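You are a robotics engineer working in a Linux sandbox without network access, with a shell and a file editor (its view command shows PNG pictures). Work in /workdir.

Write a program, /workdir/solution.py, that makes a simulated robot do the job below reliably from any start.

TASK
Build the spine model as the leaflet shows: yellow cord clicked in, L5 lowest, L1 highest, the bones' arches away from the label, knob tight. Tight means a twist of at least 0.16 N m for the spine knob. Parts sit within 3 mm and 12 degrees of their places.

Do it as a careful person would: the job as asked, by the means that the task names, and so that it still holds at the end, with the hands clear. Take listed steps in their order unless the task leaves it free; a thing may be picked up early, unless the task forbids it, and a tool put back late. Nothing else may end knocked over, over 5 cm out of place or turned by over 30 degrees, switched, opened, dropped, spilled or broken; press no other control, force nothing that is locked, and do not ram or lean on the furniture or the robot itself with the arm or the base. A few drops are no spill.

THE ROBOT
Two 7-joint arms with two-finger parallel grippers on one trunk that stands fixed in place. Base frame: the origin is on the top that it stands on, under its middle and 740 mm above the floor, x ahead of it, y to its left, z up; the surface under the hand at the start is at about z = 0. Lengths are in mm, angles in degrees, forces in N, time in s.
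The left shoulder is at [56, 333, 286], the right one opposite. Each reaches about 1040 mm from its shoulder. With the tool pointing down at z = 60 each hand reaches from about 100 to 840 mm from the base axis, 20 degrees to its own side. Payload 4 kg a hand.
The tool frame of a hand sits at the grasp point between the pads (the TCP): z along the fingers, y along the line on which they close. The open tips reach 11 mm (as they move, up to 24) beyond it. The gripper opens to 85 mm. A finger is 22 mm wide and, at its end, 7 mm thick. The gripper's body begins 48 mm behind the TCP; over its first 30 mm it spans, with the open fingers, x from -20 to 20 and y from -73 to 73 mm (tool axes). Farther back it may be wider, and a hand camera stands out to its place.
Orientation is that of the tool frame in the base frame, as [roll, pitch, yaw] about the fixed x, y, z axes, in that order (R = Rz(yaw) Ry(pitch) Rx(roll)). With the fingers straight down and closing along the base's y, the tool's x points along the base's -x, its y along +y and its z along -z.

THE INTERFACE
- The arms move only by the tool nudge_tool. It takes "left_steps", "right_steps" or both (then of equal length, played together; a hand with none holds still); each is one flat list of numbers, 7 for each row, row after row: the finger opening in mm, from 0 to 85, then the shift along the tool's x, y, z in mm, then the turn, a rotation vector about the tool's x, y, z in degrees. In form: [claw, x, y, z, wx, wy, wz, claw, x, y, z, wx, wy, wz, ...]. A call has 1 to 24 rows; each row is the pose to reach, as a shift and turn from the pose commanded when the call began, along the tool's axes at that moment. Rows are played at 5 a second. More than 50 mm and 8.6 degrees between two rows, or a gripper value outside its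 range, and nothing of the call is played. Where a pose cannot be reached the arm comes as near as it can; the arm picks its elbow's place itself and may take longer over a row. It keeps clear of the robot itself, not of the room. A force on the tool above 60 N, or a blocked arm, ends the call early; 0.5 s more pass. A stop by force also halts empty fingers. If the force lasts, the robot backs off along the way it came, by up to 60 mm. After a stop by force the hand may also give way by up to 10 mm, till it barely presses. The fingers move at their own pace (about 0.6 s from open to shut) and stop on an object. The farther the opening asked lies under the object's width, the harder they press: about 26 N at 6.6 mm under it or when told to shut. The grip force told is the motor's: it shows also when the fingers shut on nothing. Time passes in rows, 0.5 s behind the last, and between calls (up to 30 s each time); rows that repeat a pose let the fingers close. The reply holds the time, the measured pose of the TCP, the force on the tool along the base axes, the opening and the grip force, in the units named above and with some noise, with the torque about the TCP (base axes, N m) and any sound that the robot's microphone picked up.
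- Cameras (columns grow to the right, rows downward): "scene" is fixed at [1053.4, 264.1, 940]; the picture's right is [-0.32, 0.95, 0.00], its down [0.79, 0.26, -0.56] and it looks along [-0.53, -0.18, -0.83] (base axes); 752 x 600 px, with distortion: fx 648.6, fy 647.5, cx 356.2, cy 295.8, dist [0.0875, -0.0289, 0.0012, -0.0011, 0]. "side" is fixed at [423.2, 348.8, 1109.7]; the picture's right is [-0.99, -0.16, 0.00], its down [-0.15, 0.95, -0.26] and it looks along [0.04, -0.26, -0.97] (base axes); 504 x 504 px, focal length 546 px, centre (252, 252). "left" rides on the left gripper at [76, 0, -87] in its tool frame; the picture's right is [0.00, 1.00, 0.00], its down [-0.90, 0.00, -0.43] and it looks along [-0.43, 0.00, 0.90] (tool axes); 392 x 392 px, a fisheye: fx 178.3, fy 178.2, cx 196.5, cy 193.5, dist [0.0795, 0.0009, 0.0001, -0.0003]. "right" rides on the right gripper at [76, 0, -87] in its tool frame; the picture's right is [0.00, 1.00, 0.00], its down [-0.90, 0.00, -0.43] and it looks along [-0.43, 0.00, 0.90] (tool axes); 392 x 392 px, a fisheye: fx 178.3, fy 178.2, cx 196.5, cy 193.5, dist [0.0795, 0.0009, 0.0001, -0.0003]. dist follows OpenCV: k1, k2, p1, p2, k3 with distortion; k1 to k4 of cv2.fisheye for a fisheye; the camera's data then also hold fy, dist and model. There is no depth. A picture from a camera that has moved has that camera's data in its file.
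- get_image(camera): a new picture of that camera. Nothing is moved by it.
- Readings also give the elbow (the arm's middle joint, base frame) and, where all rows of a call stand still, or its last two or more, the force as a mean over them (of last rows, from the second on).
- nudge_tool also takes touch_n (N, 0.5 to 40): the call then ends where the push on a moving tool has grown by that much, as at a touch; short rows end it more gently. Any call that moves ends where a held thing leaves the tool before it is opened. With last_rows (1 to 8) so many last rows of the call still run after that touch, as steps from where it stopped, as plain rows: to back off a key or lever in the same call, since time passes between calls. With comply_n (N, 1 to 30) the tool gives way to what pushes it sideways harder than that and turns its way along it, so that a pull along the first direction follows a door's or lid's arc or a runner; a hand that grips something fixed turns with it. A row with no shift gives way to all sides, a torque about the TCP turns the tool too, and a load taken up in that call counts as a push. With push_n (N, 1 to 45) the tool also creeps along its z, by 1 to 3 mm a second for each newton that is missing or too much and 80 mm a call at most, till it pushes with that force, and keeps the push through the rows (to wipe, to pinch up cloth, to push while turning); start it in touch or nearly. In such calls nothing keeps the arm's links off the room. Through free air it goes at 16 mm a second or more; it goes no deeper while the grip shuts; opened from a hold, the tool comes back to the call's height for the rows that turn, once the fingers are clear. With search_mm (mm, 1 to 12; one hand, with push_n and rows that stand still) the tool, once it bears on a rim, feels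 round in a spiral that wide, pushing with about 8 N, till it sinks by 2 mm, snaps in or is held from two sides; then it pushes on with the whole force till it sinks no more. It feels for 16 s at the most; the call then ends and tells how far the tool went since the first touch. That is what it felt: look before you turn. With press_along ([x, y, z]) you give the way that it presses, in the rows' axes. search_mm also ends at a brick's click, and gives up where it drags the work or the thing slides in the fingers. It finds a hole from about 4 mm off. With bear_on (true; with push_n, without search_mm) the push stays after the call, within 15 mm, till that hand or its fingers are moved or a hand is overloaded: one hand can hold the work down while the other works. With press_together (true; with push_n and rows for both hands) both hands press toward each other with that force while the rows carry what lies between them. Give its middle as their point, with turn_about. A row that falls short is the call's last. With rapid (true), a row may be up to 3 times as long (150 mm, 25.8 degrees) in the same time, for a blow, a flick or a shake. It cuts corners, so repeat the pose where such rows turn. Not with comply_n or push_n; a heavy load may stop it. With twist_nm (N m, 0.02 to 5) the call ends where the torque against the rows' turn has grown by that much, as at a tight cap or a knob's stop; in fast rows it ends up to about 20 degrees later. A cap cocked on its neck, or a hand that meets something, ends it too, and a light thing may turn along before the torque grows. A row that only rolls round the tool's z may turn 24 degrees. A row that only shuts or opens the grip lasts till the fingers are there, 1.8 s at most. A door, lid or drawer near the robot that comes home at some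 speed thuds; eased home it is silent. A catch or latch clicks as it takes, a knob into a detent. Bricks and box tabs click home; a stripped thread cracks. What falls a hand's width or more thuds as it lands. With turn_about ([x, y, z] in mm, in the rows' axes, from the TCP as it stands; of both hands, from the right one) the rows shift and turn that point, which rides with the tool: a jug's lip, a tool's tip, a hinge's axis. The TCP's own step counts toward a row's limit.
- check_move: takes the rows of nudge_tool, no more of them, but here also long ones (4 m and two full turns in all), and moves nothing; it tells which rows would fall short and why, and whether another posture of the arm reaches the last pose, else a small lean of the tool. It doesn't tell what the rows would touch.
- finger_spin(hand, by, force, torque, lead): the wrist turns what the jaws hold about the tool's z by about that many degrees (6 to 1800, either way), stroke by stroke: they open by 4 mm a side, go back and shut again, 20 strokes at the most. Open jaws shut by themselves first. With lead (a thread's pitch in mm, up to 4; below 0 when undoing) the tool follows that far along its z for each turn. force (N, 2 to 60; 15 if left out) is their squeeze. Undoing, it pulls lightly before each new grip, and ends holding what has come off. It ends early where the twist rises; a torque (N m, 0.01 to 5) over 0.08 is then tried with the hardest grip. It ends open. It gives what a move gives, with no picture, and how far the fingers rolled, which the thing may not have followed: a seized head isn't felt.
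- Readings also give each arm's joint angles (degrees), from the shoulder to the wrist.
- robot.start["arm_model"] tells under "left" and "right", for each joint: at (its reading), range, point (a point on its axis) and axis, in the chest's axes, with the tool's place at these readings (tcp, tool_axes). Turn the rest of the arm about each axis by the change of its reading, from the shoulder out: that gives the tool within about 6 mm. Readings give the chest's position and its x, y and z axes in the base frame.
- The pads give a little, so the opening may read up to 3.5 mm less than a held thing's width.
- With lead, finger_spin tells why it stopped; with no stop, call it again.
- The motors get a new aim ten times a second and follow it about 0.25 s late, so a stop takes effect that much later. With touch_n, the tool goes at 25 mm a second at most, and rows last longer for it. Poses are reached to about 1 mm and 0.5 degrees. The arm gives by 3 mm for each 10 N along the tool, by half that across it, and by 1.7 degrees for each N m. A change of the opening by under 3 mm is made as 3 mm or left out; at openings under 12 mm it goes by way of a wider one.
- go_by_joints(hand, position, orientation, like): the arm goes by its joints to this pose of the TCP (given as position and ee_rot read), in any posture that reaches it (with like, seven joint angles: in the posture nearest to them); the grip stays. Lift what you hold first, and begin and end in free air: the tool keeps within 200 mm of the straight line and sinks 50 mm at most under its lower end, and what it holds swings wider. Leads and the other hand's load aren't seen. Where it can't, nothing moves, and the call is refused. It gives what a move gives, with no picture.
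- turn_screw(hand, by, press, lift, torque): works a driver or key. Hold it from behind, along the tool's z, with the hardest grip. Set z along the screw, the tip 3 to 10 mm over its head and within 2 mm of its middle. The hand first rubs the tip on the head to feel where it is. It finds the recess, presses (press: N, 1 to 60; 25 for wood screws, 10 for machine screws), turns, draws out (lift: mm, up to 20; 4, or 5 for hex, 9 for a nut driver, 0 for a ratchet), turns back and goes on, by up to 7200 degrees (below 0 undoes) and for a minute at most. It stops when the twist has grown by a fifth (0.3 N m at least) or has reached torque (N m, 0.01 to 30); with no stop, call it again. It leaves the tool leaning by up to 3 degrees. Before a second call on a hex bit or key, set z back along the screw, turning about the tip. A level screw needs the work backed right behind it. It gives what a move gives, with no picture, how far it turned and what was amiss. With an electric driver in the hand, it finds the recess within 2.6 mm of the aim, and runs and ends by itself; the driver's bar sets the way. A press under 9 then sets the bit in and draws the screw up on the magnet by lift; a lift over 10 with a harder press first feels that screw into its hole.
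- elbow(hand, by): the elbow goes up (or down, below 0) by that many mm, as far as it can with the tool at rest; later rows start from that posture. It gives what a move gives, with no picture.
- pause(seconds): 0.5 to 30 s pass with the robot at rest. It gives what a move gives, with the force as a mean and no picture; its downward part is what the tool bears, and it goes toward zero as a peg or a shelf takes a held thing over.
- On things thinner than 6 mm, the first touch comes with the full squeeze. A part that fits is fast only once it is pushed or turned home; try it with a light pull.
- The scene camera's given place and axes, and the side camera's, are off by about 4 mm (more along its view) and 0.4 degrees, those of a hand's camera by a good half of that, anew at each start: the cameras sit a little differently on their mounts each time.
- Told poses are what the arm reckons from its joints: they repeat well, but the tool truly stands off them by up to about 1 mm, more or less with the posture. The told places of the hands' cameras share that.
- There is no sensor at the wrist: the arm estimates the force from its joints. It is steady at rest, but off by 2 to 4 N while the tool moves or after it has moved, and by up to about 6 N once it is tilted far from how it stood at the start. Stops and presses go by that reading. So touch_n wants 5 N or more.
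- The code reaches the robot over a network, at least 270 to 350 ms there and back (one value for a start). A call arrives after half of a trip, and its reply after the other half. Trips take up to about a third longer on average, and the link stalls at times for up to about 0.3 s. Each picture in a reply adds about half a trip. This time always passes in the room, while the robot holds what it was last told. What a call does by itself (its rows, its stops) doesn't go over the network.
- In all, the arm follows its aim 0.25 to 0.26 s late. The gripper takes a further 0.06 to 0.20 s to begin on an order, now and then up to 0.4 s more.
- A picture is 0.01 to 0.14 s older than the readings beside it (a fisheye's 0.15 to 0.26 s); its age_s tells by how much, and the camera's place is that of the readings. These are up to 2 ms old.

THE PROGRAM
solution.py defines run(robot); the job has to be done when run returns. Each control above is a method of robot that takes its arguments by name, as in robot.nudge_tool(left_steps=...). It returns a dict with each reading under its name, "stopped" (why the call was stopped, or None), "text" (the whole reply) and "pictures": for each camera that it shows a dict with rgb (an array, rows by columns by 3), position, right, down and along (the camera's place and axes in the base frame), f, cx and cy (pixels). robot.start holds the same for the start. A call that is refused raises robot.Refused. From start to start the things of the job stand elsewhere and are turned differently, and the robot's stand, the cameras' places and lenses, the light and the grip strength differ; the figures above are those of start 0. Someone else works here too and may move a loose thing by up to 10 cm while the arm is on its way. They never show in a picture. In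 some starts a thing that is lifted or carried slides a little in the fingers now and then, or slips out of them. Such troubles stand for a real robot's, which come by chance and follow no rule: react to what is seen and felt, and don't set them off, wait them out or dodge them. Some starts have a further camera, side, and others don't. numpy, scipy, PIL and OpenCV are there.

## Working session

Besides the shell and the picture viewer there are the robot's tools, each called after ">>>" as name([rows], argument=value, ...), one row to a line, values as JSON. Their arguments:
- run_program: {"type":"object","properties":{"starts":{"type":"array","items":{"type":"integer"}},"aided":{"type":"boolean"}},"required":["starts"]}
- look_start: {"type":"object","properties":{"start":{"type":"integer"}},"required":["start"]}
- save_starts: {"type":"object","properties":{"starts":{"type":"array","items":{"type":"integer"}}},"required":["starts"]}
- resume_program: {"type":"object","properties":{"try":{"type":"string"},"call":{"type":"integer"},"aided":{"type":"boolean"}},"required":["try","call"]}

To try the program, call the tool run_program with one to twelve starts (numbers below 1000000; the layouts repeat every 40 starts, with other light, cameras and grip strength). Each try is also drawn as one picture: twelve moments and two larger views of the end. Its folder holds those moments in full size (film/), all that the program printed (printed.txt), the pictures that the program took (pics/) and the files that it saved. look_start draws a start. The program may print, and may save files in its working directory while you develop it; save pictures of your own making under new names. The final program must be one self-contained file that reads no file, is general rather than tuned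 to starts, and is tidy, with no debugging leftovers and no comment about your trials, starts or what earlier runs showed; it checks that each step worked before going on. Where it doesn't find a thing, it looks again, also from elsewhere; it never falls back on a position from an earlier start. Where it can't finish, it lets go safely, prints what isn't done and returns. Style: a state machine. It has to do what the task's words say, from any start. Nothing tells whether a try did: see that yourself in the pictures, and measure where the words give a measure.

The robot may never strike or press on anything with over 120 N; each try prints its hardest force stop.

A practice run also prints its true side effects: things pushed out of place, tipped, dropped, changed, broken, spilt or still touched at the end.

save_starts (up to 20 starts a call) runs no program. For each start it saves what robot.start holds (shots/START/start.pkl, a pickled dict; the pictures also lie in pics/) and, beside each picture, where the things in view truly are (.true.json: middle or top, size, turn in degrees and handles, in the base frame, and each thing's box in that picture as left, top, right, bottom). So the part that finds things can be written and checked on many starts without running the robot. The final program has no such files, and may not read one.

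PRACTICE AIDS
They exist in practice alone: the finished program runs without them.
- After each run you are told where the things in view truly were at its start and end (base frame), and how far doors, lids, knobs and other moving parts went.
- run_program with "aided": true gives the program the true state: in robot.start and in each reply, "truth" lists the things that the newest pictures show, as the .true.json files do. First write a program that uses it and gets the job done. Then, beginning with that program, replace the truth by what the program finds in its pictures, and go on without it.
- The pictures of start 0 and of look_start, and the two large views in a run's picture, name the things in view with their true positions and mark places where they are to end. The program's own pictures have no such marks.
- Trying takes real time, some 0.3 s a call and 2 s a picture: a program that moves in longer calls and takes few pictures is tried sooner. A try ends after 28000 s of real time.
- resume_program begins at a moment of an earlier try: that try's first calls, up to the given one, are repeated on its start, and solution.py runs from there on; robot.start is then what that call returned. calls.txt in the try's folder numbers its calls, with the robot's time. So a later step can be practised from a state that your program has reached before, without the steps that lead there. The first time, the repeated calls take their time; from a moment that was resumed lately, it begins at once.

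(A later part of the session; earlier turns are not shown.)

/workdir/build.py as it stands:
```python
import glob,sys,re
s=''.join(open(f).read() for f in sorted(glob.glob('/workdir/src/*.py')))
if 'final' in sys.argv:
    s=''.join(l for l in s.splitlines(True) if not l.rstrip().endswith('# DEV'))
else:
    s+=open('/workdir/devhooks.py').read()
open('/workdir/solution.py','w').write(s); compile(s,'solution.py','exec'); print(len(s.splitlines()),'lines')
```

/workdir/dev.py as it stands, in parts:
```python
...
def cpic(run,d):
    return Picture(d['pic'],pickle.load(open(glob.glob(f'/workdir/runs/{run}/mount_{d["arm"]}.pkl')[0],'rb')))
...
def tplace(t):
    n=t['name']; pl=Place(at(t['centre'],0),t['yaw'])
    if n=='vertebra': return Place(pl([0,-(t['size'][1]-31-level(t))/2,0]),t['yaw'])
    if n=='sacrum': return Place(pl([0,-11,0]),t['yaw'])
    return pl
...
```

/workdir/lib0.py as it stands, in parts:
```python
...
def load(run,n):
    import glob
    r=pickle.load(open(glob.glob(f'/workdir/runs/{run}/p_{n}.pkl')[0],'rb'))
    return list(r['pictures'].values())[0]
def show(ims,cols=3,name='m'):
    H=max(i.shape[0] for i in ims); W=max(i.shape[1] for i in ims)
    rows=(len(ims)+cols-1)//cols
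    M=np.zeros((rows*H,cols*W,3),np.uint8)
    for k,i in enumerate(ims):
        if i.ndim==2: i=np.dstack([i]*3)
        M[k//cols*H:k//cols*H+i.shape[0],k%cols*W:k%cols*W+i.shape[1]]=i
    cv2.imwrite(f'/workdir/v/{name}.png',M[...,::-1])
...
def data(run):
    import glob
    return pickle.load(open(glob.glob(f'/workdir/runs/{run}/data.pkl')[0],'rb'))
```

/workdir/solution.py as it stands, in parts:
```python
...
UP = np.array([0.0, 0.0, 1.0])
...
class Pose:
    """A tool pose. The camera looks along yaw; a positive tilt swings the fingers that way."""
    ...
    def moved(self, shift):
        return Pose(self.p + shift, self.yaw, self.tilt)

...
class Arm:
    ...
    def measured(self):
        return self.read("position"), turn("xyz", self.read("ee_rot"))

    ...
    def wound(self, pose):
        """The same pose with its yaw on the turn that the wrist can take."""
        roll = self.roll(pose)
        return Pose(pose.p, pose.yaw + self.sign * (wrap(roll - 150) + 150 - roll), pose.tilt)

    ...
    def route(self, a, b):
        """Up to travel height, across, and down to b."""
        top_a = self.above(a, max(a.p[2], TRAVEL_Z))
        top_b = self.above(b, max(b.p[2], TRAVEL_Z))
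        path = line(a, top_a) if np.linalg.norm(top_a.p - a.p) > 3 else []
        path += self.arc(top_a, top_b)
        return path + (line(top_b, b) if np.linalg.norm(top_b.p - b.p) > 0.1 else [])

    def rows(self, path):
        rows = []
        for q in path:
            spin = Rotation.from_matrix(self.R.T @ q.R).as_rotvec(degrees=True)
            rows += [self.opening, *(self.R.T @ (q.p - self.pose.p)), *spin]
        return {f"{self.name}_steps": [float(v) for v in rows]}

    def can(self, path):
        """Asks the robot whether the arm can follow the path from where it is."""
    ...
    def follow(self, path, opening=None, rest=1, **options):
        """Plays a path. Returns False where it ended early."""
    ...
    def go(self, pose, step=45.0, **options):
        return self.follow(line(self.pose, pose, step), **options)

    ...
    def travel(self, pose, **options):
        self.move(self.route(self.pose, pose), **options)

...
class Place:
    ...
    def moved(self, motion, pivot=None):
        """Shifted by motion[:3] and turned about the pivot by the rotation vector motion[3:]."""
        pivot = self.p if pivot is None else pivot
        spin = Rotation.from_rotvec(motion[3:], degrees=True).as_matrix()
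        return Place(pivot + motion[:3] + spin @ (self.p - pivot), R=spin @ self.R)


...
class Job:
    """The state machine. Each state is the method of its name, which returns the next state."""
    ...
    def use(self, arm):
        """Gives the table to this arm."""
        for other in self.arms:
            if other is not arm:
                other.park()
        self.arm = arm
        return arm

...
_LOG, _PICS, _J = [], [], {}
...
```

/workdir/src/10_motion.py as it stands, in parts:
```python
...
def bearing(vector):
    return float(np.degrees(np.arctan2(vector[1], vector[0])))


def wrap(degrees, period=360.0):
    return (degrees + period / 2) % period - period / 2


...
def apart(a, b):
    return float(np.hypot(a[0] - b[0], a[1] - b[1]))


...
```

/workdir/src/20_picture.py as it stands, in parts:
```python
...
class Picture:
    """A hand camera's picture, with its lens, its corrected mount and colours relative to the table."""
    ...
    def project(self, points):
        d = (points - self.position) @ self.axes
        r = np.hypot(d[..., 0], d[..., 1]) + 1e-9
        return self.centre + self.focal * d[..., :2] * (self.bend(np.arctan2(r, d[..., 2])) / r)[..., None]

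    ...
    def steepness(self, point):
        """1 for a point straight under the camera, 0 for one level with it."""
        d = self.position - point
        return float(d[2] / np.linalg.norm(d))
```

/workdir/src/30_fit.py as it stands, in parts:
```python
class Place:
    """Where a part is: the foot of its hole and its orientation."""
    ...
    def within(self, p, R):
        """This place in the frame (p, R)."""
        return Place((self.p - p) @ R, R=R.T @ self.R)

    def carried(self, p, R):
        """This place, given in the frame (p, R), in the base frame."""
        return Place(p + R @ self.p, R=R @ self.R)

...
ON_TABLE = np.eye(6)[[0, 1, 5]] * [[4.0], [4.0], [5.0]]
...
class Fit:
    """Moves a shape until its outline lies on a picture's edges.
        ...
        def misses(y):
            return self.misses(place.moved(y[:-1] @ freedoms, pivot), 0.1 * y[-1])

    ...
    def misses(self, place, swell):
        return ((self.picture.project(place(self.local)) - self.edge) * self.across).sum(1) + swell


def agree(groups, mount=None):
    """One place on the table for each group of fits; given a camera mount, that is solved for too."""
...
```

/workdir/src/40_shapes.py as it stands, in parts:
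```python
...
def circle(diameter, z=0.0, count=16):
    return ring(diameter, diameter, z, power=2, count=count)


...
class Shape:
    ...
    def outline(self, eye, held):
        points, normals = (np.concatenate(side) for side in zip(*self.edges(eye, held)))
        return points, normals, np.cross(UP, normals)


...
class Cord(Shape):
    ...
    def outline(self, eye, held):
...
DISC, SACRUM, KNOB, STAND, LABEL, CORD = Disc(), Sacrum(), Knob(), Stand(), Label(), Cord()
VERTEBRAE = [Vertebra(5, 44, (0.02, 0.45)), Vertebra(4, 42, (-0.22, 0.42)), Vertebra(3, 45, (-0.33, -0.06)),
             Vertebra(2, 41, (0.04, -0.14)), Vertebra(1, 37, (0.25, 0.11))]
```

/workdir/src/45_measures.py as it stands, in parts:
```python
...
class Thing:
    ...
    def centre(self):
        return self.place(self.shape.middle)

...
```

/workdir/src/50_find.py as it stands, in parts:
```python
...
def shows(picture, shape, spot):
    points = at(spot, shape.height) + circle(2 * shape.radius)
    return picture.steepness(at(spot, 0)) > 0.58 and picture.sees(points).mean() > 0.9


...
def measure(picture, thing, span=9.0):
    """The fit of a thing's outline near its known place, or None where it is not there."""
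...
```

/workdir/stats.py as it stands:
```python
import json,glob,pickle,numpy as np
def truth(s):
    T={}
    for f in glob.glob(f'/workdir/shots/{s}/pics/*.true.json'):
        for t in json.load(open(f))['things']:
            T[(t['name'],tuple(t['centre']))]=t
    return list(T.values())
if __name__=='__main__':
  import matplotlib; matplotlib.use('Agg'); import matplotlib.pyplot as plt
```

View /workdir/runs/016_start0/film.png

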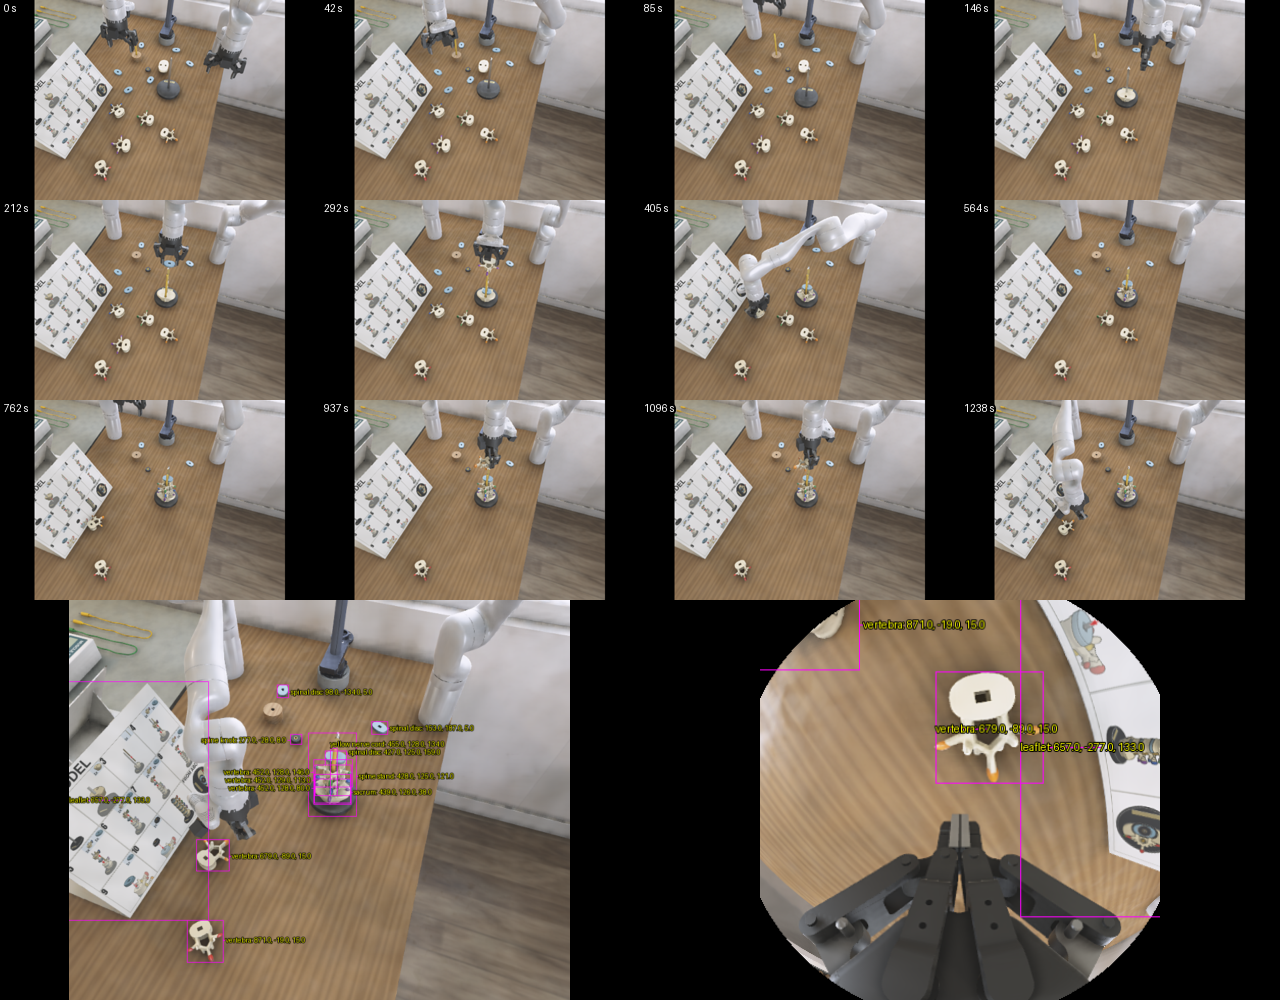

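```bash
cd /workdir; grep -c rejected runs/016_start0/log.txt; grep rejected runs/016_start0/log.txt | awk '{print $4,$5,$6,$9}' | sort | uniq -c; cut -c1-250 runs/016_start0/log.txt | grep -v rejected | tail -n +124 | grep -v " stand \| stud L2" | awk '!/held L2/ || c++<3' | head -70
```

```text
111
     40 L2 left True False
     46 L2 right True False
      2 L3 left False True
      2 L3 right False True
      1 L4 left False True
      1 L5 left False True
     15 cord left False True
      4 disc left False True
644 p78 plan L2 left  [0.00 0.00 14.0] 90.0 0.00 [626.8 175.6 26.5] 95.8 [427.8 125.7 281.5] 36.1
652 p80 near L2 [0.32 1.70 0.00] -3.14 1.00
659 p80 grip L2 46.8 [0.51 0.15 -0.02]
664 p80   reply carry [505.4 136.8 304.8] 0.00 (heard: thud stopped in row 12 (left hand): the held thing left the tool; the commanded pose is now the measured one)
664 p80 SETBACK carry the left arm did not get where it was sent
683 p85 survey 5 [428.3 125.9 0.00] -141.7 leaflet 0.79 [668.0 -180.0 0.00] 176.0 ((knob [278.5 -26.9]) (L1 [868.9 -18.7]) (disc [153.9 188.6]) (disc [99.1 -132.4]) (L2 [677.6 -168.4]))
683 p85 SETBACK choose the L2 is out of reach
729 p90 survey 5 [428.3 126.0 0.00] -143.1 leaflet 0.79 [668.0 -180.0 0.00] 176.0 ((knob [278.2 -26.8]) (disc [153.7 188.7]) (disc [98.8 -132.2]) (L1 [869.5 -18.6]) (L2 [677.9 -168.2]))
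729 p90 SETBACK choose the L2 is out of reach
775 p95 survey 5 [428.3 126.2 0.00] -142.4 leaflet 0.79 [668.0 -180.0 0.00] 176.0 ((knob [278.5 -27.2]) (disc [153.9 188.4]) (disc [98.9 -133.0]) (L1 [868.3 -19.7]) (L2 [676.5 -144.7]))
802 p95 plan L2 right fetch [43.0 32.0 19.5] 190 0 [685.0 -101.9 27.4] 120.5 [675.8 -28.6 27.4] 120.4
812 p97 near L2 [-3.00 -6.80 0.00] -7.09 1.00
820 p97 grip L2 5.80 [0.36 0.65 -0.79]
833 p97 down [697.0 -78.3 0.90] 75.6
835 p97 plan L2 right  [0.00 0.00 14.0] 90.0 0.00 [697.0 -78.3 26.5] 216.0 [428.3 126.2 281.5] 103.5
843 p99 near L2 [-1.51 0.40 0.00] -2.27 1.00
851 p99 grip L2 46.8 [0.01 -0.30 -0.82]
859 p100 held L2 0.87 -0.14 [-0.84 0.02 0.71] [0.07 1.22 -1.54]
867 p100 rod L2 [0.06 0.49 228.3] 169.7 [-0.20 0.50 0.60]
869 p101 held L2 0.90 -0.13 [0.28 0.25 -0.15] [0.03 0.12 0.04]
876 p101 rod L2 [-0.36 -0.12 228.3] 171.2 [0.60 -0.20 1.70]
878 p102 held L2 0.85 -0.14 [0.06 -0.19 0.24] [-0.00 0.01 0.15]
885 p102 rod L2 [1.11 -0.56 228.2] 171.2 [-0.50 -0.10 0.00]
894 p103 rod L2 [-0.78 0.23 228.2] 171.5 [-0.40 -1.20 0.40]
904 p104 rod L2 [-2.19 -1.44 228.2] 170.9 [-0.60 -0.60 2.00]
913 p105 rod L2 [1.25 1.38 228.4] 171.7 [0.60 0.30 0.60]
935 p108 rod L2 [-0.01 0.40 228.2] 171.3 [-0.40 -0.80 1.50]
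945 p109 rod L2 [-0.59 -2.06 228.4] 171.2 [-0.50 -0.20 -0.10]
961 p111 rod L2 [-1.85 -0.21 228.2] 171.8 [0.30 -0.80 0.10]
970 p112 rod L2 [1.54 0.90 228.1] 171.0 [0.20 0.00 0.90]
972 p112 SETBACK thread the L2 does not go onto the rod
988 p112 down [695.1 -80.5 1.02] 74.5
991 p112 plan L2 right  [0.00 0.00 14.0] 90.0 0.00 [695.1 -80.5 26.5] 216.9 [427.6 124.8 281.5] 103.4
996 p114 near L2 [1.12 0.08 0.00] -0.71 1.00
1004 p114 grip L2 46.8 [-0.72 0.00 0.68]
1020 p115 rod L2 [-0.77 0.13 228.0] 169.3 [1.00 -1.20 1.00]
1029 p116 rod L2 [0.04 -0.55 228.7] 169.9 [0.50 -0.30 1.60]
1038 p117 rod L2 [0.32 -0.17 228.3] 169.9 [0.60 -0.50 1.70]
1048 p118 rod L2 [0.14 1.31 228.5] 169.3 [-0.70 0.00 1.40]
1057 p119 rod L2 [-1.76 -0.84 229.0] 170.1 [0.10 -1.30 1.10]
1066 p120 rod L2 [1.64 1.60 228.7] 170.0 [-0.10 0.20 0.60]
1076 p121 rod L2 [1.06 -1.28 228.4] 169.3 [0.40 -0.30 2.10]
1091 p123 rod L2 [0.28 0.15 228.4] 169.9 [0.70 -0.40 1.80]
1100 p124 rod L2 [-1.32 -2.34 228.5] 170.3 [-1.20 -0.20 2.00]
1116 p126 rod L2 [-2.09 -0.78 228.4] 170.0 [0.50 -1.20 1.80]
1126 p127 rod L2 [2.42 0.46 228.1] 169.7 [0.50 -0.50 1.70]
1128 p127 SETBACK thread the L2 does not go onto the rod
1146 p127 down [695.5 -81.4 2.15] 73.2
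1148 p127 plan L2 right  [0.00 0.00 14.0] 90.0 0.00 [695.5 -81.4 26.5] 218.2 [427.6 124.9 281.5] 103.4
1154 p129 near L2 [-0.69 0.33 0.00] 1.54 1.00
1161 p129 grip L2 46.8 [-0.62 -0.16 0.78]
1163 p129   reply pick [693.9 -84.0 72.7] 29.5 (stopped in row 5 (right hand): the held thing left the tool; the commanded pose is now the measured one)
1163 p129 SETBACK pick the right arm did not get where it was sent
1194 p134 survey 5 [428.5 126.1 0.00] -144.5 leaflet 0.91 [668.0 -180.0 0.00] 176.0 ((knob [278.8 -26.8]) (disc [153.7 188.2]) (disc [99.3 -132.2]) (L1 [868.6 -18.5]) (L2 [678.1 -76.7]))
1214 p134 plan L2 right  [0.00 0.00 14.0] 90.0 0.00 [697.4 -92.6 26.5] 239.9 [428.5 126.1 281.5] 105.6
1223 p136 near L2 [-1.31 -0.24 0.00] -0.24 1.00
1230 p136 grip L2 46.8 [0.57 -0.41 0.08]
1232 p136   reply pick [696.3 -92.5 71.4] 29.5 (stopped in row 5 (right hand): the held thing left the tool; the commanded pose is now the measured one)
1232 p136 SETBACK pick the right arm did not get where it was sent
1238 p136 SETBACK carry the L2 has slipped from the fingers
1238 p136 SETBACK give_up the L2 has slipped from the fingers
1238 p136 real 1969.0
```

```bash
cd /workdir; cat >> dev.py <<'E'
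SH={s.name:s for s in [DISC,SACRUM,KNOB,CORD,STAND]+VERTEBRAE}
def note(*a): pass
def pics(run):
    L=pickle.load(open(glob.glob(f'/workdir/runs/{run}/pics.pkl')[0],'rb'))
    for d in L:
        d['pic']['rgb']=cv2.imdecode(d['pic']['rgb'],1)
        for k in('stand','hold','place'): d[k]=d[k] and Place(d[k][0],R=d[k][1])
        d['shape']=SH.get(d['shape'])
    return L
def pic(d,mount=None): return Picture(d['pic'],d['mount'] if mount is None else mount,d['width'])
def draw(P,fits=(),pts=(),k=3,crop=None):
    im=cv2.resize(np.ascontiguousarray(P.data['rgb']),None,fx=k,fy=k,interpolation=cv2.INTER_CUBIC)
    q=lambda uv:tuple(int(round(v)) for v in (np.array(uv)+0.5)*k-0.5)
    for f in fits:
        for uv,e,w in zip(P.project(f.place(f.local)),f.edge,f.weight):
            cv2.circle(im,q(uv),1,(255,0,0) if w>0.3 else (0,0,255),-1)
    for p in pts:
        for uv in P.project(np.atleast_2d(p)): cv2.circle(im,q(uv),1,(0,255,0),-1)
    if crop: im=im[crop[1]*k:crop[3]*k,crop[0]*k:crop[2]*k]
    return im
E
python - <<'E'
from dev import *
D=pics('016_start0')
ims=[]
for i in (22,30,37,73,77,26):
    d=D[i]; P=pic(d); st=Place([427.6,125,0],-83)
    f=measure(P,Thing(STAND,st))
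    held=d['hold'].carried(*d['pose'])
    o=d['shape'].outline(held.R.T@(P.position-held.p),True)[0]
    ims.append(draw(P,[f],[held(o)],k=3,crop=(120,95,275,285)))
show(ims,3)
E
```

```text
(no output)
```

View /workdir/v/m.png

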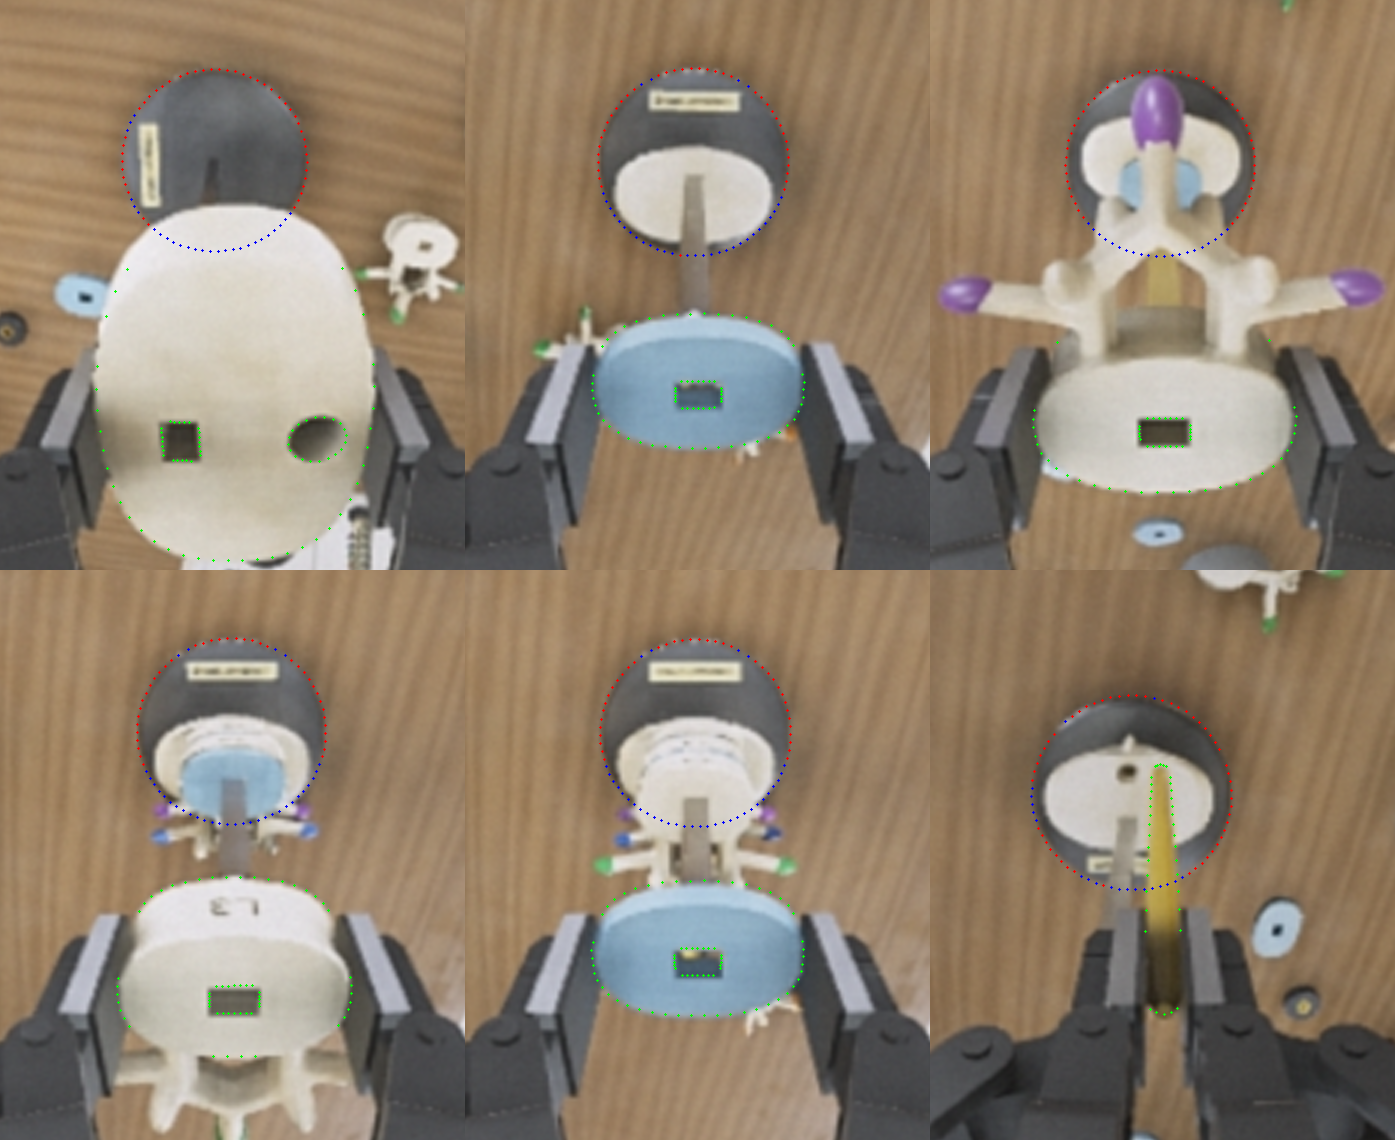

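```bash
cd /workdir; cat > /tmp/a.py <<'E'
from dev import *
import time
D=pics('016_start0')
def groups(idx,mount,kinds=None):
    G={}
    for i in idx:
        d=D[i]
        if d['arm']!='left': continue
        P=pic(d,mount)
        for n,pl in d['loose']:
            th=Thing(SH[n],Place(pl[0],R=pl[1]))
            if th.shape is CORD or (d['hold'] is not None and th.shape is d['shape']) or not shows(P,th.shape,th.centre()): continue
            if d['state']=='check' and th.shape is d['shape']: continue
            if kinds and not kinds(th.shape): continue
            f=measure(P,th)
            if f and f.share>0.6:
                key=next((k for k in G if k[0]==n and apart(k[1],f.place.p)<12),(n,tuple(f.place.p)))
                G.setdefault(key,[]).append(f)
    return {k:v for k,v in G.items() if len(v)>1}
np.set_printoptions(precision=2,suppress=True)
m=D[20]['mount']; print(m)
for name,idx,k in(('cal',range(5,14),None),('cal discs',range(5,14),lambda s:s is DISC),('all discs',range(5,80),lambda s:s is DISC),('all vert',range(5,80),lambda s:s in VERTEBRAE),('knob/sac',range(5,80),lambda s:s in(KNOB,SACRUM))):
    t=time.time(); G=groups(idx,m,k); t1=time.time()
    pl,mm,sc=agree(list(G.values()),m); print(name,mm,round(sc,2),[len(v) for v in G.values()],round(t1-t,1),round(time.time()-t1,1))
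    print('    ',[tuple(p.p[:2].round(1)) for p in pl][:6])
E
python - < /tmp/a.py 2>&1 | sed 's/np.float64//g'
```

```text
[-0.76  1.93  2.61 -0.14  0.12  0.27]
cal [-0.7   2.03  2.69 -0.11  0.11  0.25] 0.17 [6, 6, 7, 9, 6, 5, 6, 6, 4, 3, 3] 4.2 5.2
     [((239.1), (65.1)), ((347.9), (-181.9)), ((341.9), (10.1)), ((445.0), (-79.6)), ((277.9), (-26.9)), ((153.6), (187.7))]
cal discs [-0.66  2.1   2.6  -0.11  0.09  0.29] 0.2 [6, 7, 9, 5, 3] 3.0 1.1
     [((347.7), (-181.9)), ((341.9), (10.2)), ((445.0), (-79.6)), ((153.6), (187.9)), ((98.5), (-132.2))]
all discs [-0.65  2.19  2.69 -0.13  0.14  0.2 ] 0.17 [26, 20, 35, 26, 10, 18] 15.0 5.5
     [((348.3), (-181.9)), ((342.0), (9.9)), ((445.2), (-79.7)), ((153.5), (187.5)), ((99.0), (-133.5)), ((69.1), (83.1))]
all vert [-0.92  2.06  3.09 -0.1   0.15  0.26] 0.14 [28, 36, 35, 10, 7, 2] 18.4 4.7
     [((593.2), (-63.6)), ((584.9), (91.3)), ((627.2), (177.5)), ((740.0), (32.2)), ((852.9), (-36.3)), ((712.1), (296.7))]
knob/sac [-0.77  2.    3.18 -0.11  0.14  0.21] 0.18 [13, 41] 9.6 1.0
     [((239.2), (64.9)), ((278.2), (-27.0))]
```

```bash
cd /workdir; cat > /tmp/a.py <<'E'
from dev import *
D=pics('016_start0')
np.set_printoptions(precision=2,suppress=True,linewidth=200)
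ims=[]
seen=set()
for i,d in enumerate(D):
    if d['state']!='thread' or D[i-1]['state']=='thread': continue
    P=pic(d); p,R=d['pose']; held=d['hold'].carried(p,R)
    for name,w in (('flat',[3,1,0.01,0.01,0.01,3]),('tilt',[3,1,0.01,0.01,3,3]),('free',[3,1,3,1,3,3])):
        F=np.diag(w); F=np.c_[F[:,:3]@R.T,F[:,3:]@R.T]
        f=Fit(P,d['shape'],held,F,(4,2.5,1.5),pivot=p+14*R[:,2])
        h=f.place.within(p,R); m=f.misses(f.place,f.swell)
        print(i,d['arm'][0],d['shape'].name,name,h.p-d['hold'].p,Rotation.from_matrix(h.R@d['hold'].R.T).as_rotvec(degrees=True),'sw %.2f share %.2f rms %.2f'%(f.swell,f.share,np.sqrt(np.average(m**2,weights=f.weight))),end=' | ' if name!='free' else '\n') if name=='flat' else print(name,(h.p-d['hold'].p)[[0,2]],'%.1f'%Rotation.from_matrix(h.R@d['hold'].R.T).as_rotvec(degrees=True)[1],'%.2f %.2f'%(f.swell,np.sqrt(np.average(m**2,weights=f.weight))),end=' | ' if name!='free' else '\n')
        if name=='flat' and i in(30,37,73):
            k=9; im=draw(P,[],[],k=k,crop=(155,185,240,268))
            for uv,e in zip(P.project(f.place(f.local)),f.edge):
                for q,c in((uv,(255,0,0)),(e,(0,200,0))): cv2.circle(im,tuple(int(round(v)) for v in (q+0.5)*k-0.5-np.array([155,185])*k),2,c,-1)
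            ims.append(im)
show(ims[:2],2)
E
python - < /tmp/a.py 2>&1 | sed 's/np.float64//g'
```

```text
22 l sacrum flat [-0.11 -0.22 -0.  ] [ 0.   -0.   -0.35] sw 0.06 share 0.76 rms 0.31 | tilt [-0.53  0.  ] -0.7 0.06 0.29 | free [ 0.38 -0.76] -0.2 0.00 0.26
30 l disc flat [-0.57  0.18  0.  ] [-0.    0.    1.24] sw -0.12 share 0.81 rms 0.33 | tilt [-0.46  0.  ] 1.1 -0.09 0.34 | free [-1.89  1.96] -0.6 0.00 0.26
37 l L5 flat [-0.02 -0.27  0.  ] [ 0.   0.  -0.7] sw -0.06 share 0.79 rms 0.30 | tilt [0.08 0.  ] 0.3 -0.05 0.29 | free [-2.03  1.8 ] -1.1 -0.02 0.20
48 l disc flat [-0.36  0.19  0.  ] [-0.    0.    0.95] sw -0.13 share 0.85 rms 0.33 | tilt [-0.27  0.01] 1.4 -0.08 0.33 | free [-1.63  1.8 ] -0.3 -0.01 0.26
52 l L4 flat [-0.06 -0.13  0.  ] [ 0.    0.   -0.24] sw -0.06 share 0.80 rms 0.29 | tilt [ 0.1 -0. ] 0.5 -0.05 0.27 | free [-1.99  1.91] -0.8 -0.03 0.21
59 l disc flat [-0.6   0.47  0.  ] [-0.    0.   -0.88] sw -0.18 share 0.78 rms 0.33 | tilt [-0.49  0.  ] 1.7 -0.11 0.33 | free [-1.55  1.38] -0.0 -0.08 0.28
73 l L3 flat [-0.67 -0.05 -0.  ] [-0.    0.    1.37] sw -0.04 share 0.85 rms 0.28 | tilt [-0.39  0.01] 1.0 -0.10 0.25 | free [-0.56  0.49] 1.5 -0.10 0.25
77 l disc flat [-0.76  0.21  0.  ] [-0.    0.    0.53] sw -0.19 share 0.81 rms 0.30 | tilt [-0.69 -0.  ] 0.8 -0.18 0.30 | free [-1.81  1.47] -0.2 -0.11 0.26
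100 r L2 flat [-0.69 -0.01  0.  ] [ 0.    0.   -1.75] sw -0.11 share 0.88 rms 0.23 | tilt [-0.52  0.  ] 0.5 -0.14 0.21 | free [-0.86  0.75] 1.3 -0.14 0.19
115 r L2 flat [0.95 0.13 0.  ] [ 0.   -0.   -0.44] sw -0.13 share 0.90 rms 0.25 | tilt [0.85 0.  ] -0.3 -0.11 0.24 | free [0.29 1.1 ] 0.4 -0.07 0.20
```

View /workdir/v/m.png

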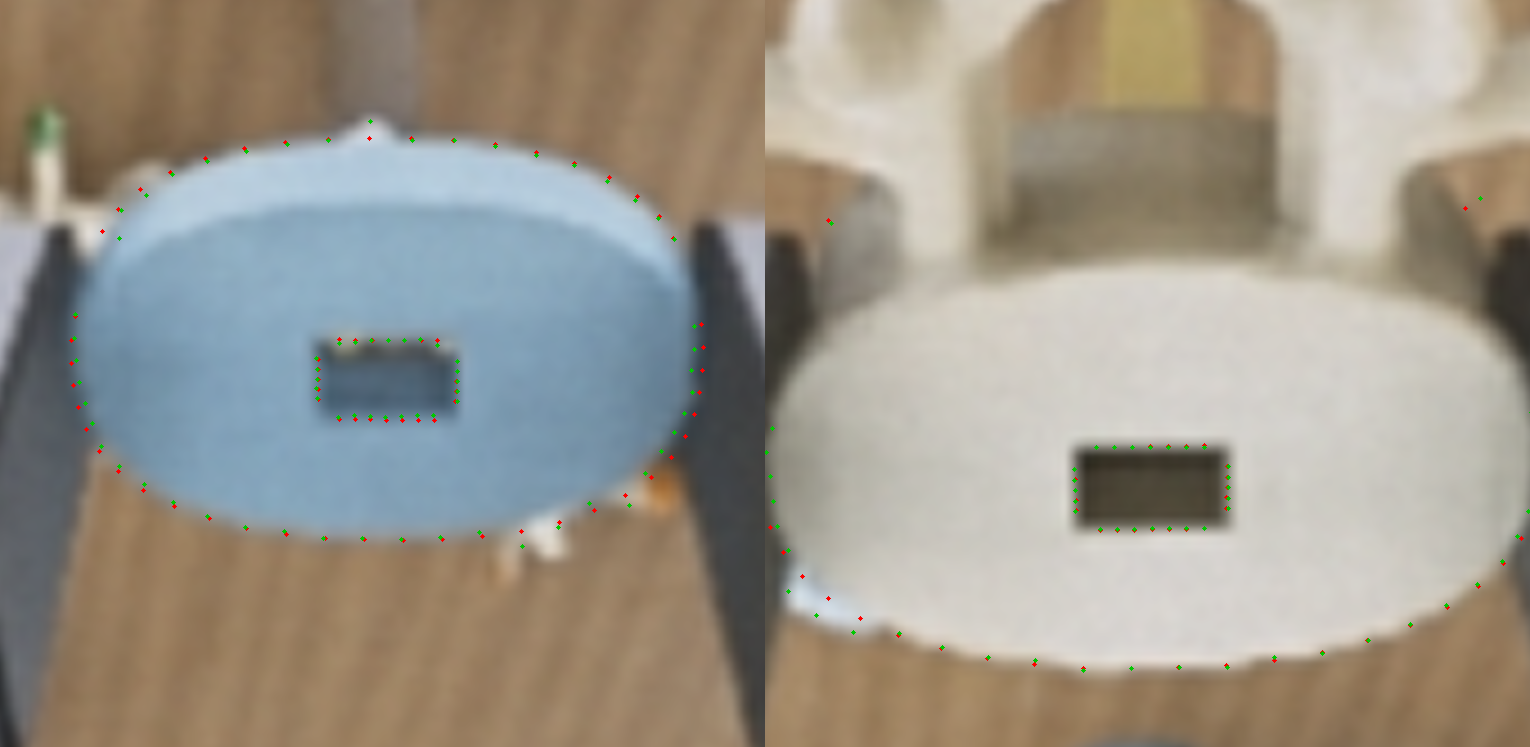

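```bash
cd /workdir; cat > /tmp/exp.py <<'E'


def run(robot):
    import time
    np.set_printoptions(precision=2,suppress=True,linewidth=200)
    j=_J['j']=Job(robot); arm=j.use(j.arms[0]); out=[]
    def T(name,f):
        t=time.time(); r=f(); out.append(f'{name} {time.time()-t:.2f}s'); return r
    for yaw,x,y in ((10,430,200),(190,430,200),(100,560,250)):
        P=arm.wound(Pose([x,y,281],yaw)); T('travel',lambda:arm.travel(P))
        for rep in range(2):
            E=[]
            arm.go(P); E.append(arm.measured()[0]-P.p)
            for dz in (6,9,12,15,25,35):
                Q=P.moved(-dz*UP); T('touch',lambda:arm.go(Q,step=2,touch_n=9)) if rep else T('plain',lambda:arm.go(Q,step=2)); E.append(arm.measured()[0]-Q.p)
            note(yaw,rep,*[e for e in E])
        E=[]
        for d in ([0,0,0],[0,0,0],[.5,0,0],[1,0,0],[1.5,0,0],[1,0,0],[.5,0,0],[0,0,0],[0,.5,0],[0,1,0],[0,.5,0],[0,0,0]):
            arm.follow([Q.moved(d)]); E.append((arm.measured()[0]-Q.p)[:2])
        note('steps',*E)
    T('look',arm.look); T('look',arm.look)
    T('can',lambda:arm.can(arm.route(arm.pose,Pose([300,-100,60],200))))
    r=T('can2',lambda:robot.check_move(**arm.rows([Pose([900,-100,60],200)]))); note(r['text'][:600])
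    note(*out)
E
python build.py; cat /tmp/exp.py >> solution.py
```

```text
1497 lines
```

>>> run_program(starts=[0])

```text
start 0: the program ran to its end; ended at 134 s after 88 calls; force stops 0; side effects: none; picture: runs/017_start0/film.png
truly, at the start (base frame, mm): spine stand middle [375.0, 121.0, 121.0], turned -82.0 degrees; sacrum middle [240.0, 53.0, 18.0], turned -172.0 degrees; spinal disc middle [69.0, 83.0, 5.0], turned -74.0 degrees; vertebra middle [744.0, 7.0, 15.0], turned -169.0 degrees; spinal disc middle [98.0, -134.0, 5.0], turned -164.0 degrees; vertebra middle [582.0, -87.0, 15.0], turned 155.0 degrees; spinal disc middle [153.0, 187.0, 5.0], turned 62.0 degrees; vertebra middle [584.0, 65.0, 15.0], turned 180.0 degrees; spinal disc middle [445.0, -80.0, 5.0], turned 148.0 degrees; vertebra middle [633.0, 202.0, 15.0], turned -12.0 degrees; spinal disc middle [347.0, -183.0, 5.0], turned -108.0 degrees; vertebra middle [871.0, -19.0, 15.0], turned -45.0 degrees; spinal disc middle [341.0, 9.0, 5.0], turned -4.0 degrees; yellow nerve cord middle [209.0, -122.0, 96.0], turned -87.0 degrees; spine knob middle [277.0, -28.0, 8.0], turned 160.0 degrees; leaflet middle [657.0, -276.0, 133.0], turned 176.0 degrees
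truly, at the end (base frame, mm): spine stand middle [375.0, 121.0, 121.0], turned -82.0 degrees; sacrum middle [240.0, 53.0, 18.0], turned -172.0 degrees; spinal disc middle [69.0, 83.0, 5.0], turned -74.0 degrees; vertebra middle [744.0, 7.0, 15.0], turned -169.0 degrees; spinal disc middle [98.0, -134.0, 5.0], turned -164.0 degrees; vertebra middle [582.0, -87.0, 15.0], turned 155.0 degrees; spinal disc middle [153.0, 187.0, 5.0], turned 62.0 degrees; vertebra middle [584.0, 65.0, 15.0], turned 180.0 degrees; spinal disc middle [445.0, -80.0, 5.0], turned 148.0 degrees; vertebra middle [633.0, 202.0, 15.0], turned -12.0 degrees; spinal disc middle [347.0, -183.0, 5.0], turned -108.0 degrees; vertebra middle [871.0, -19.0, 15.0], turned -45.0 degrees; spinal disc middle [341.0, 9.0, 5.0], turned -4.0 degrees; yellow nerve cord middle [209.0, -122.0, 96.0], turned -87.0 degrees; spine knob middle [277.0, -28.0, 8.0], turned 160.0 degrees; muscle stimulator middle [245.0, -790.0, 37.0], turned 0.0 degrees
```

```bash
cd /workdir; cat runs/017_start0/log.txt | cut -c1-900
```

```text
20 p-1 10 0 [0.00 0.50 0.00] [0.10 0.40 -0.30] [0.30 0.50 0.30] [0.10 0.50 -0.20] [0.10 0.70 -0.10] [0.00 0.50 0.00] [-0.10 0.00 0.30]
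32 p-1 10 1 [-0.40 -0.10 0.20] [-0.20 0.50 0.00] [-0.10 0.30 -0.30] [-0.20 0.60 0.30] [0.00 0.70 0.30] [-0.60 0.20 0.30] [-0.60 -0.10 -0.10]
47 p-1 steps [-0.50 0.00] [-0.50 0.00] [0.70 0.20] [0.70 0.20] [1.50 0.60] [0.90 0.30] [1.00 0.30] [-0.10 0.10] [-0.40 1.00] [-0.40 1.00] [-0.40 1.00] [0.20 0.10]
65 p-1 190 0 [-0.30 0.30 0.00] [0.20 -0.10 -0.60] [0.10 0.20 -0.40] [0.10 0.00 0.30] [0.30 0.10 -0.30] [0.10 0.10 -0.30] [0.40 0.30 -0.40]
76 p-1 190 1 [-0.40 0.30 0.10] [0.20 0.20 0.10] [-0.10 0.30 0.10] [0.00 0.30 -0.30] [0.20 0.30 0.40] [-0.20 0.50 -0.30] [0.20 0.60 0.00]
91 p-1 steps [0.30 0.60] [0.30 0.60] [0.20 0.60] [0.20 0.60] [1.80 0.00] [1.80 0.00] [0.30 0.70] [0.30 0.60] [0.30 0.60] [0.00 1.70] [-0.10 0.70] [-0.10 0.80]
106 p-1 100 0 [-0.10 0.30 0.00] [0.20 0.30 -0.70] [0.10 0.00 0.10] [0.30 0.00 0.10] [0.20 -0.20 -0.20] [-0.20 0.50 -0.10] [0.20 0.30 -0.60]
117 p-1 100 1 [-0.20 -0.10 -0.50] [-0.60 0.20 -0.30] [-0.30 0.20 0.10] [-0.20 -0.10 -0.80] [0.00 -0.20 0.00] [-0.30 0.40 -0.20] [0.10 0.50 -0.20]
132 p-1 steps [0.10 0.50] [0.10 0.50] [0.10 0.50] [1.10 0.60] [1.30 -0.20] [1.30 -0.20] [0.10 0.50] [0.10 0.50] [0.10 0.50] [-0.10 1.20] [0.10 0.70] [0.20 0.10]
132 p1 left hand would fall short: row 1 (row 1: joint 4 at its end (1 is at the shoulder); short by 262.0 mm and 50.0 degrees; no clear posture reaches the last pose from here)
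132 p1 travel 1.43s plain 1.22s plain 1.50s plain 1.16s plain 1.24s plain 1.57s plain 1.90s touch 1.17s touch 0.98s touch 1.58s touch 0.88s touch 1.72s touch 1.37s travel 6.02s plain 1.06s plain 1.07s plain 1.59s plain 1.08s plain 1.47s plain 1.53s touch 1.34s touch 0.93s touch 1.71s touch 1.48s touch 1.34s touch 1.34s travel 2.75s plain 1.24s plain 0.92s plain 1.08s plain 1.59s plain 1.41s plain 1.26s touch 1.27s touch 1.29s touch 1.21s touch 1.44s touch 1.72s touch 1.53s look 2.02s look 1.56s can 0.65s can2 0.62s
```

```bash
cd /workdir; cat > /tmp/a.py <<'E'
from dev import *
from stats import truth
np.set_printoptions(precision=2,suppress=True,linewidth=200)
def study(name,Ps,st):
    rows=[]
    for P in Ps:
        if not shows(P,STAND,st.p) or P.steepness(st.p)<0.9: continue
        b=measure(P,Thing(STAND,st))
        if not b: continue
        l=Fit(P,LABEL,b.place,ON_TABLE)
        rows.append([bearing(st.R.T@(P.position-st.p)),*(st.R.T@(b.place.p-st.p))[:2],b.swell,b.share,*(st.R.T@(l.place([0,-42.5,0])-st.p))[:2],wrap(l.place.yaw-st.yaw),l.swell,l.share])
    rows=np.array(rows); rows=rows[np.argsort(rows[:,0])]
    print(name); print(rows[::max(1,len(rows)//9)])
D=pics('016_start0')
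study('left',[pic(d) for d in D[19:80] if d['arm']=='left'],Place([428,125.7,0],-83))
study('right',[pic(d,D[100]['mount']) for d in D[66:71]],Place([428,125,0],-83))
for s in (3,6,100012):
    dd=data(f'010_start{s}'); st=[tplace(t) for t in truth(s) if t['name']=='spine stand'][0]
    study(s,[cpic(f'010_start{s}',d) for d in dd if d['arm']=='left'],st)
E
python - < /tmp/a.py 2>&1 | sed 's/np.float64//g'
```

```text
left
[[-91.07   0.45   0.62  -0.08   0.57   0.92 -43.25   1.28   0.13   1.  ]
 [-90.25   0.24   0.43  -0.09   0.58   0.06 -43.14   0.51   0.1    1.  ]
 [-89.02   0.21  -0.5   -0.15   0.53   0.41 -42.76   0.04   0.05   1.  ]
 [-88.85   0.14  -0.25  -0.15   0.54   0.48 -42.57   0.37   0.03   1.  ]
 [-69.83   0.15   0.26  -0.33   0.86   0.25 -42.61   0.69   0.     1.  ]
 [ 82.39  -0.65   0.6   -0.27   0.72  -0.4  -43.53  -0.98   0.06   0.6 ]
 [ 90.85  -0.53   0.72  -0.19   0.64  -4.74 -40.87   0.96   0.02   0.15]
 [ 91.16  -0.3    0.84  -0.21   0.71  -6.3  -48.42  -4.01   0.07   0.2 ]
 [ 91.33  -0.46   0.76  -0.23   0.64  -3.06 -40.98   2.54   0.02   0.1 ]
 [ 91.6   -0.84   0.11  -0.27   0.81  -0.6  -43.93   0.06   0.07   0.55]
 [ 92.65  -0.47   0.7   -0.18   0.64  -6.8  -42.45   0.01   0.03   0.25]
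 [176.45  -0.21  -0.53  -0.24   0.76   0.44 -43.85  -0.39   0.14   1.  ]]
right
[[-156.55    0.07   -0.76   -0.14    0.61    0.46  -43.84   -0.32    0.08    1.  ]
 [ -77.98    0.57   -0.92   -0.12    0.56    0.5   -43.5     0.      0.06    1.  ]
 [  43.52    0.67    0.18   -0.14    0.62    1.    -43.5     1.57    0.07    0.82]
 [ 124.58    0.25   -0.01   -0.14    0.65   -0.14  -43.9    -0.72    0.03    0.6 ]]
3
[[-176.47   -0.17   -0.65   -0.29    0.88   -0.06  -43.36    0.07    0.09    1.  ]
 [-131.34    0.09   -0.81   -0.2     0.9     0.5   -43.31    0.25    0.12    1.  ]
 [   3.36    1.25   -0.51   -0.28    0.92    0.47  -43.34    0.08    0.12    1.  ]
 [   3.57    1.6    -1.1    -0.25    0.92    0.17  -43.72    0.4     0.16    1.  ]]
6
[[-175.05   -0.41    0.08   -0.14    0.79    0.09  -42.82    0.19    0.15    1.  ]
 [-153.81    1.33    0.59   -0.09    0.94    2.41  -42.28   -0.46    0.22    1.  ]
 [ -29.17    0.77    0.79   -0.21    0.93    0.52  -41.81    0.55    0.08    1.  ]
 [  87.43    0.19   -0.57   -0.07    0.81    0.79  -43.83   -0.22    0.17    0.85]]
100012
[[-175.23    0.2    -0.1    -0.21    0.89    0.15  -43.16    0.01    0.01    1.  ]
 [-111.46    0.94    0.9    -0.3     0.97    0.81  -42.12    0.5     0.15    1.  ]
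 [   3.93    0.4    -0.15   -0.2     0.92   -0.47  -43.22   -0.12    0.01    1.  ]
 [ 127.36    0.07    0.61   -0.26    0.88   -0.55  -42.62   -0.57   -0.03    0.93]]
```

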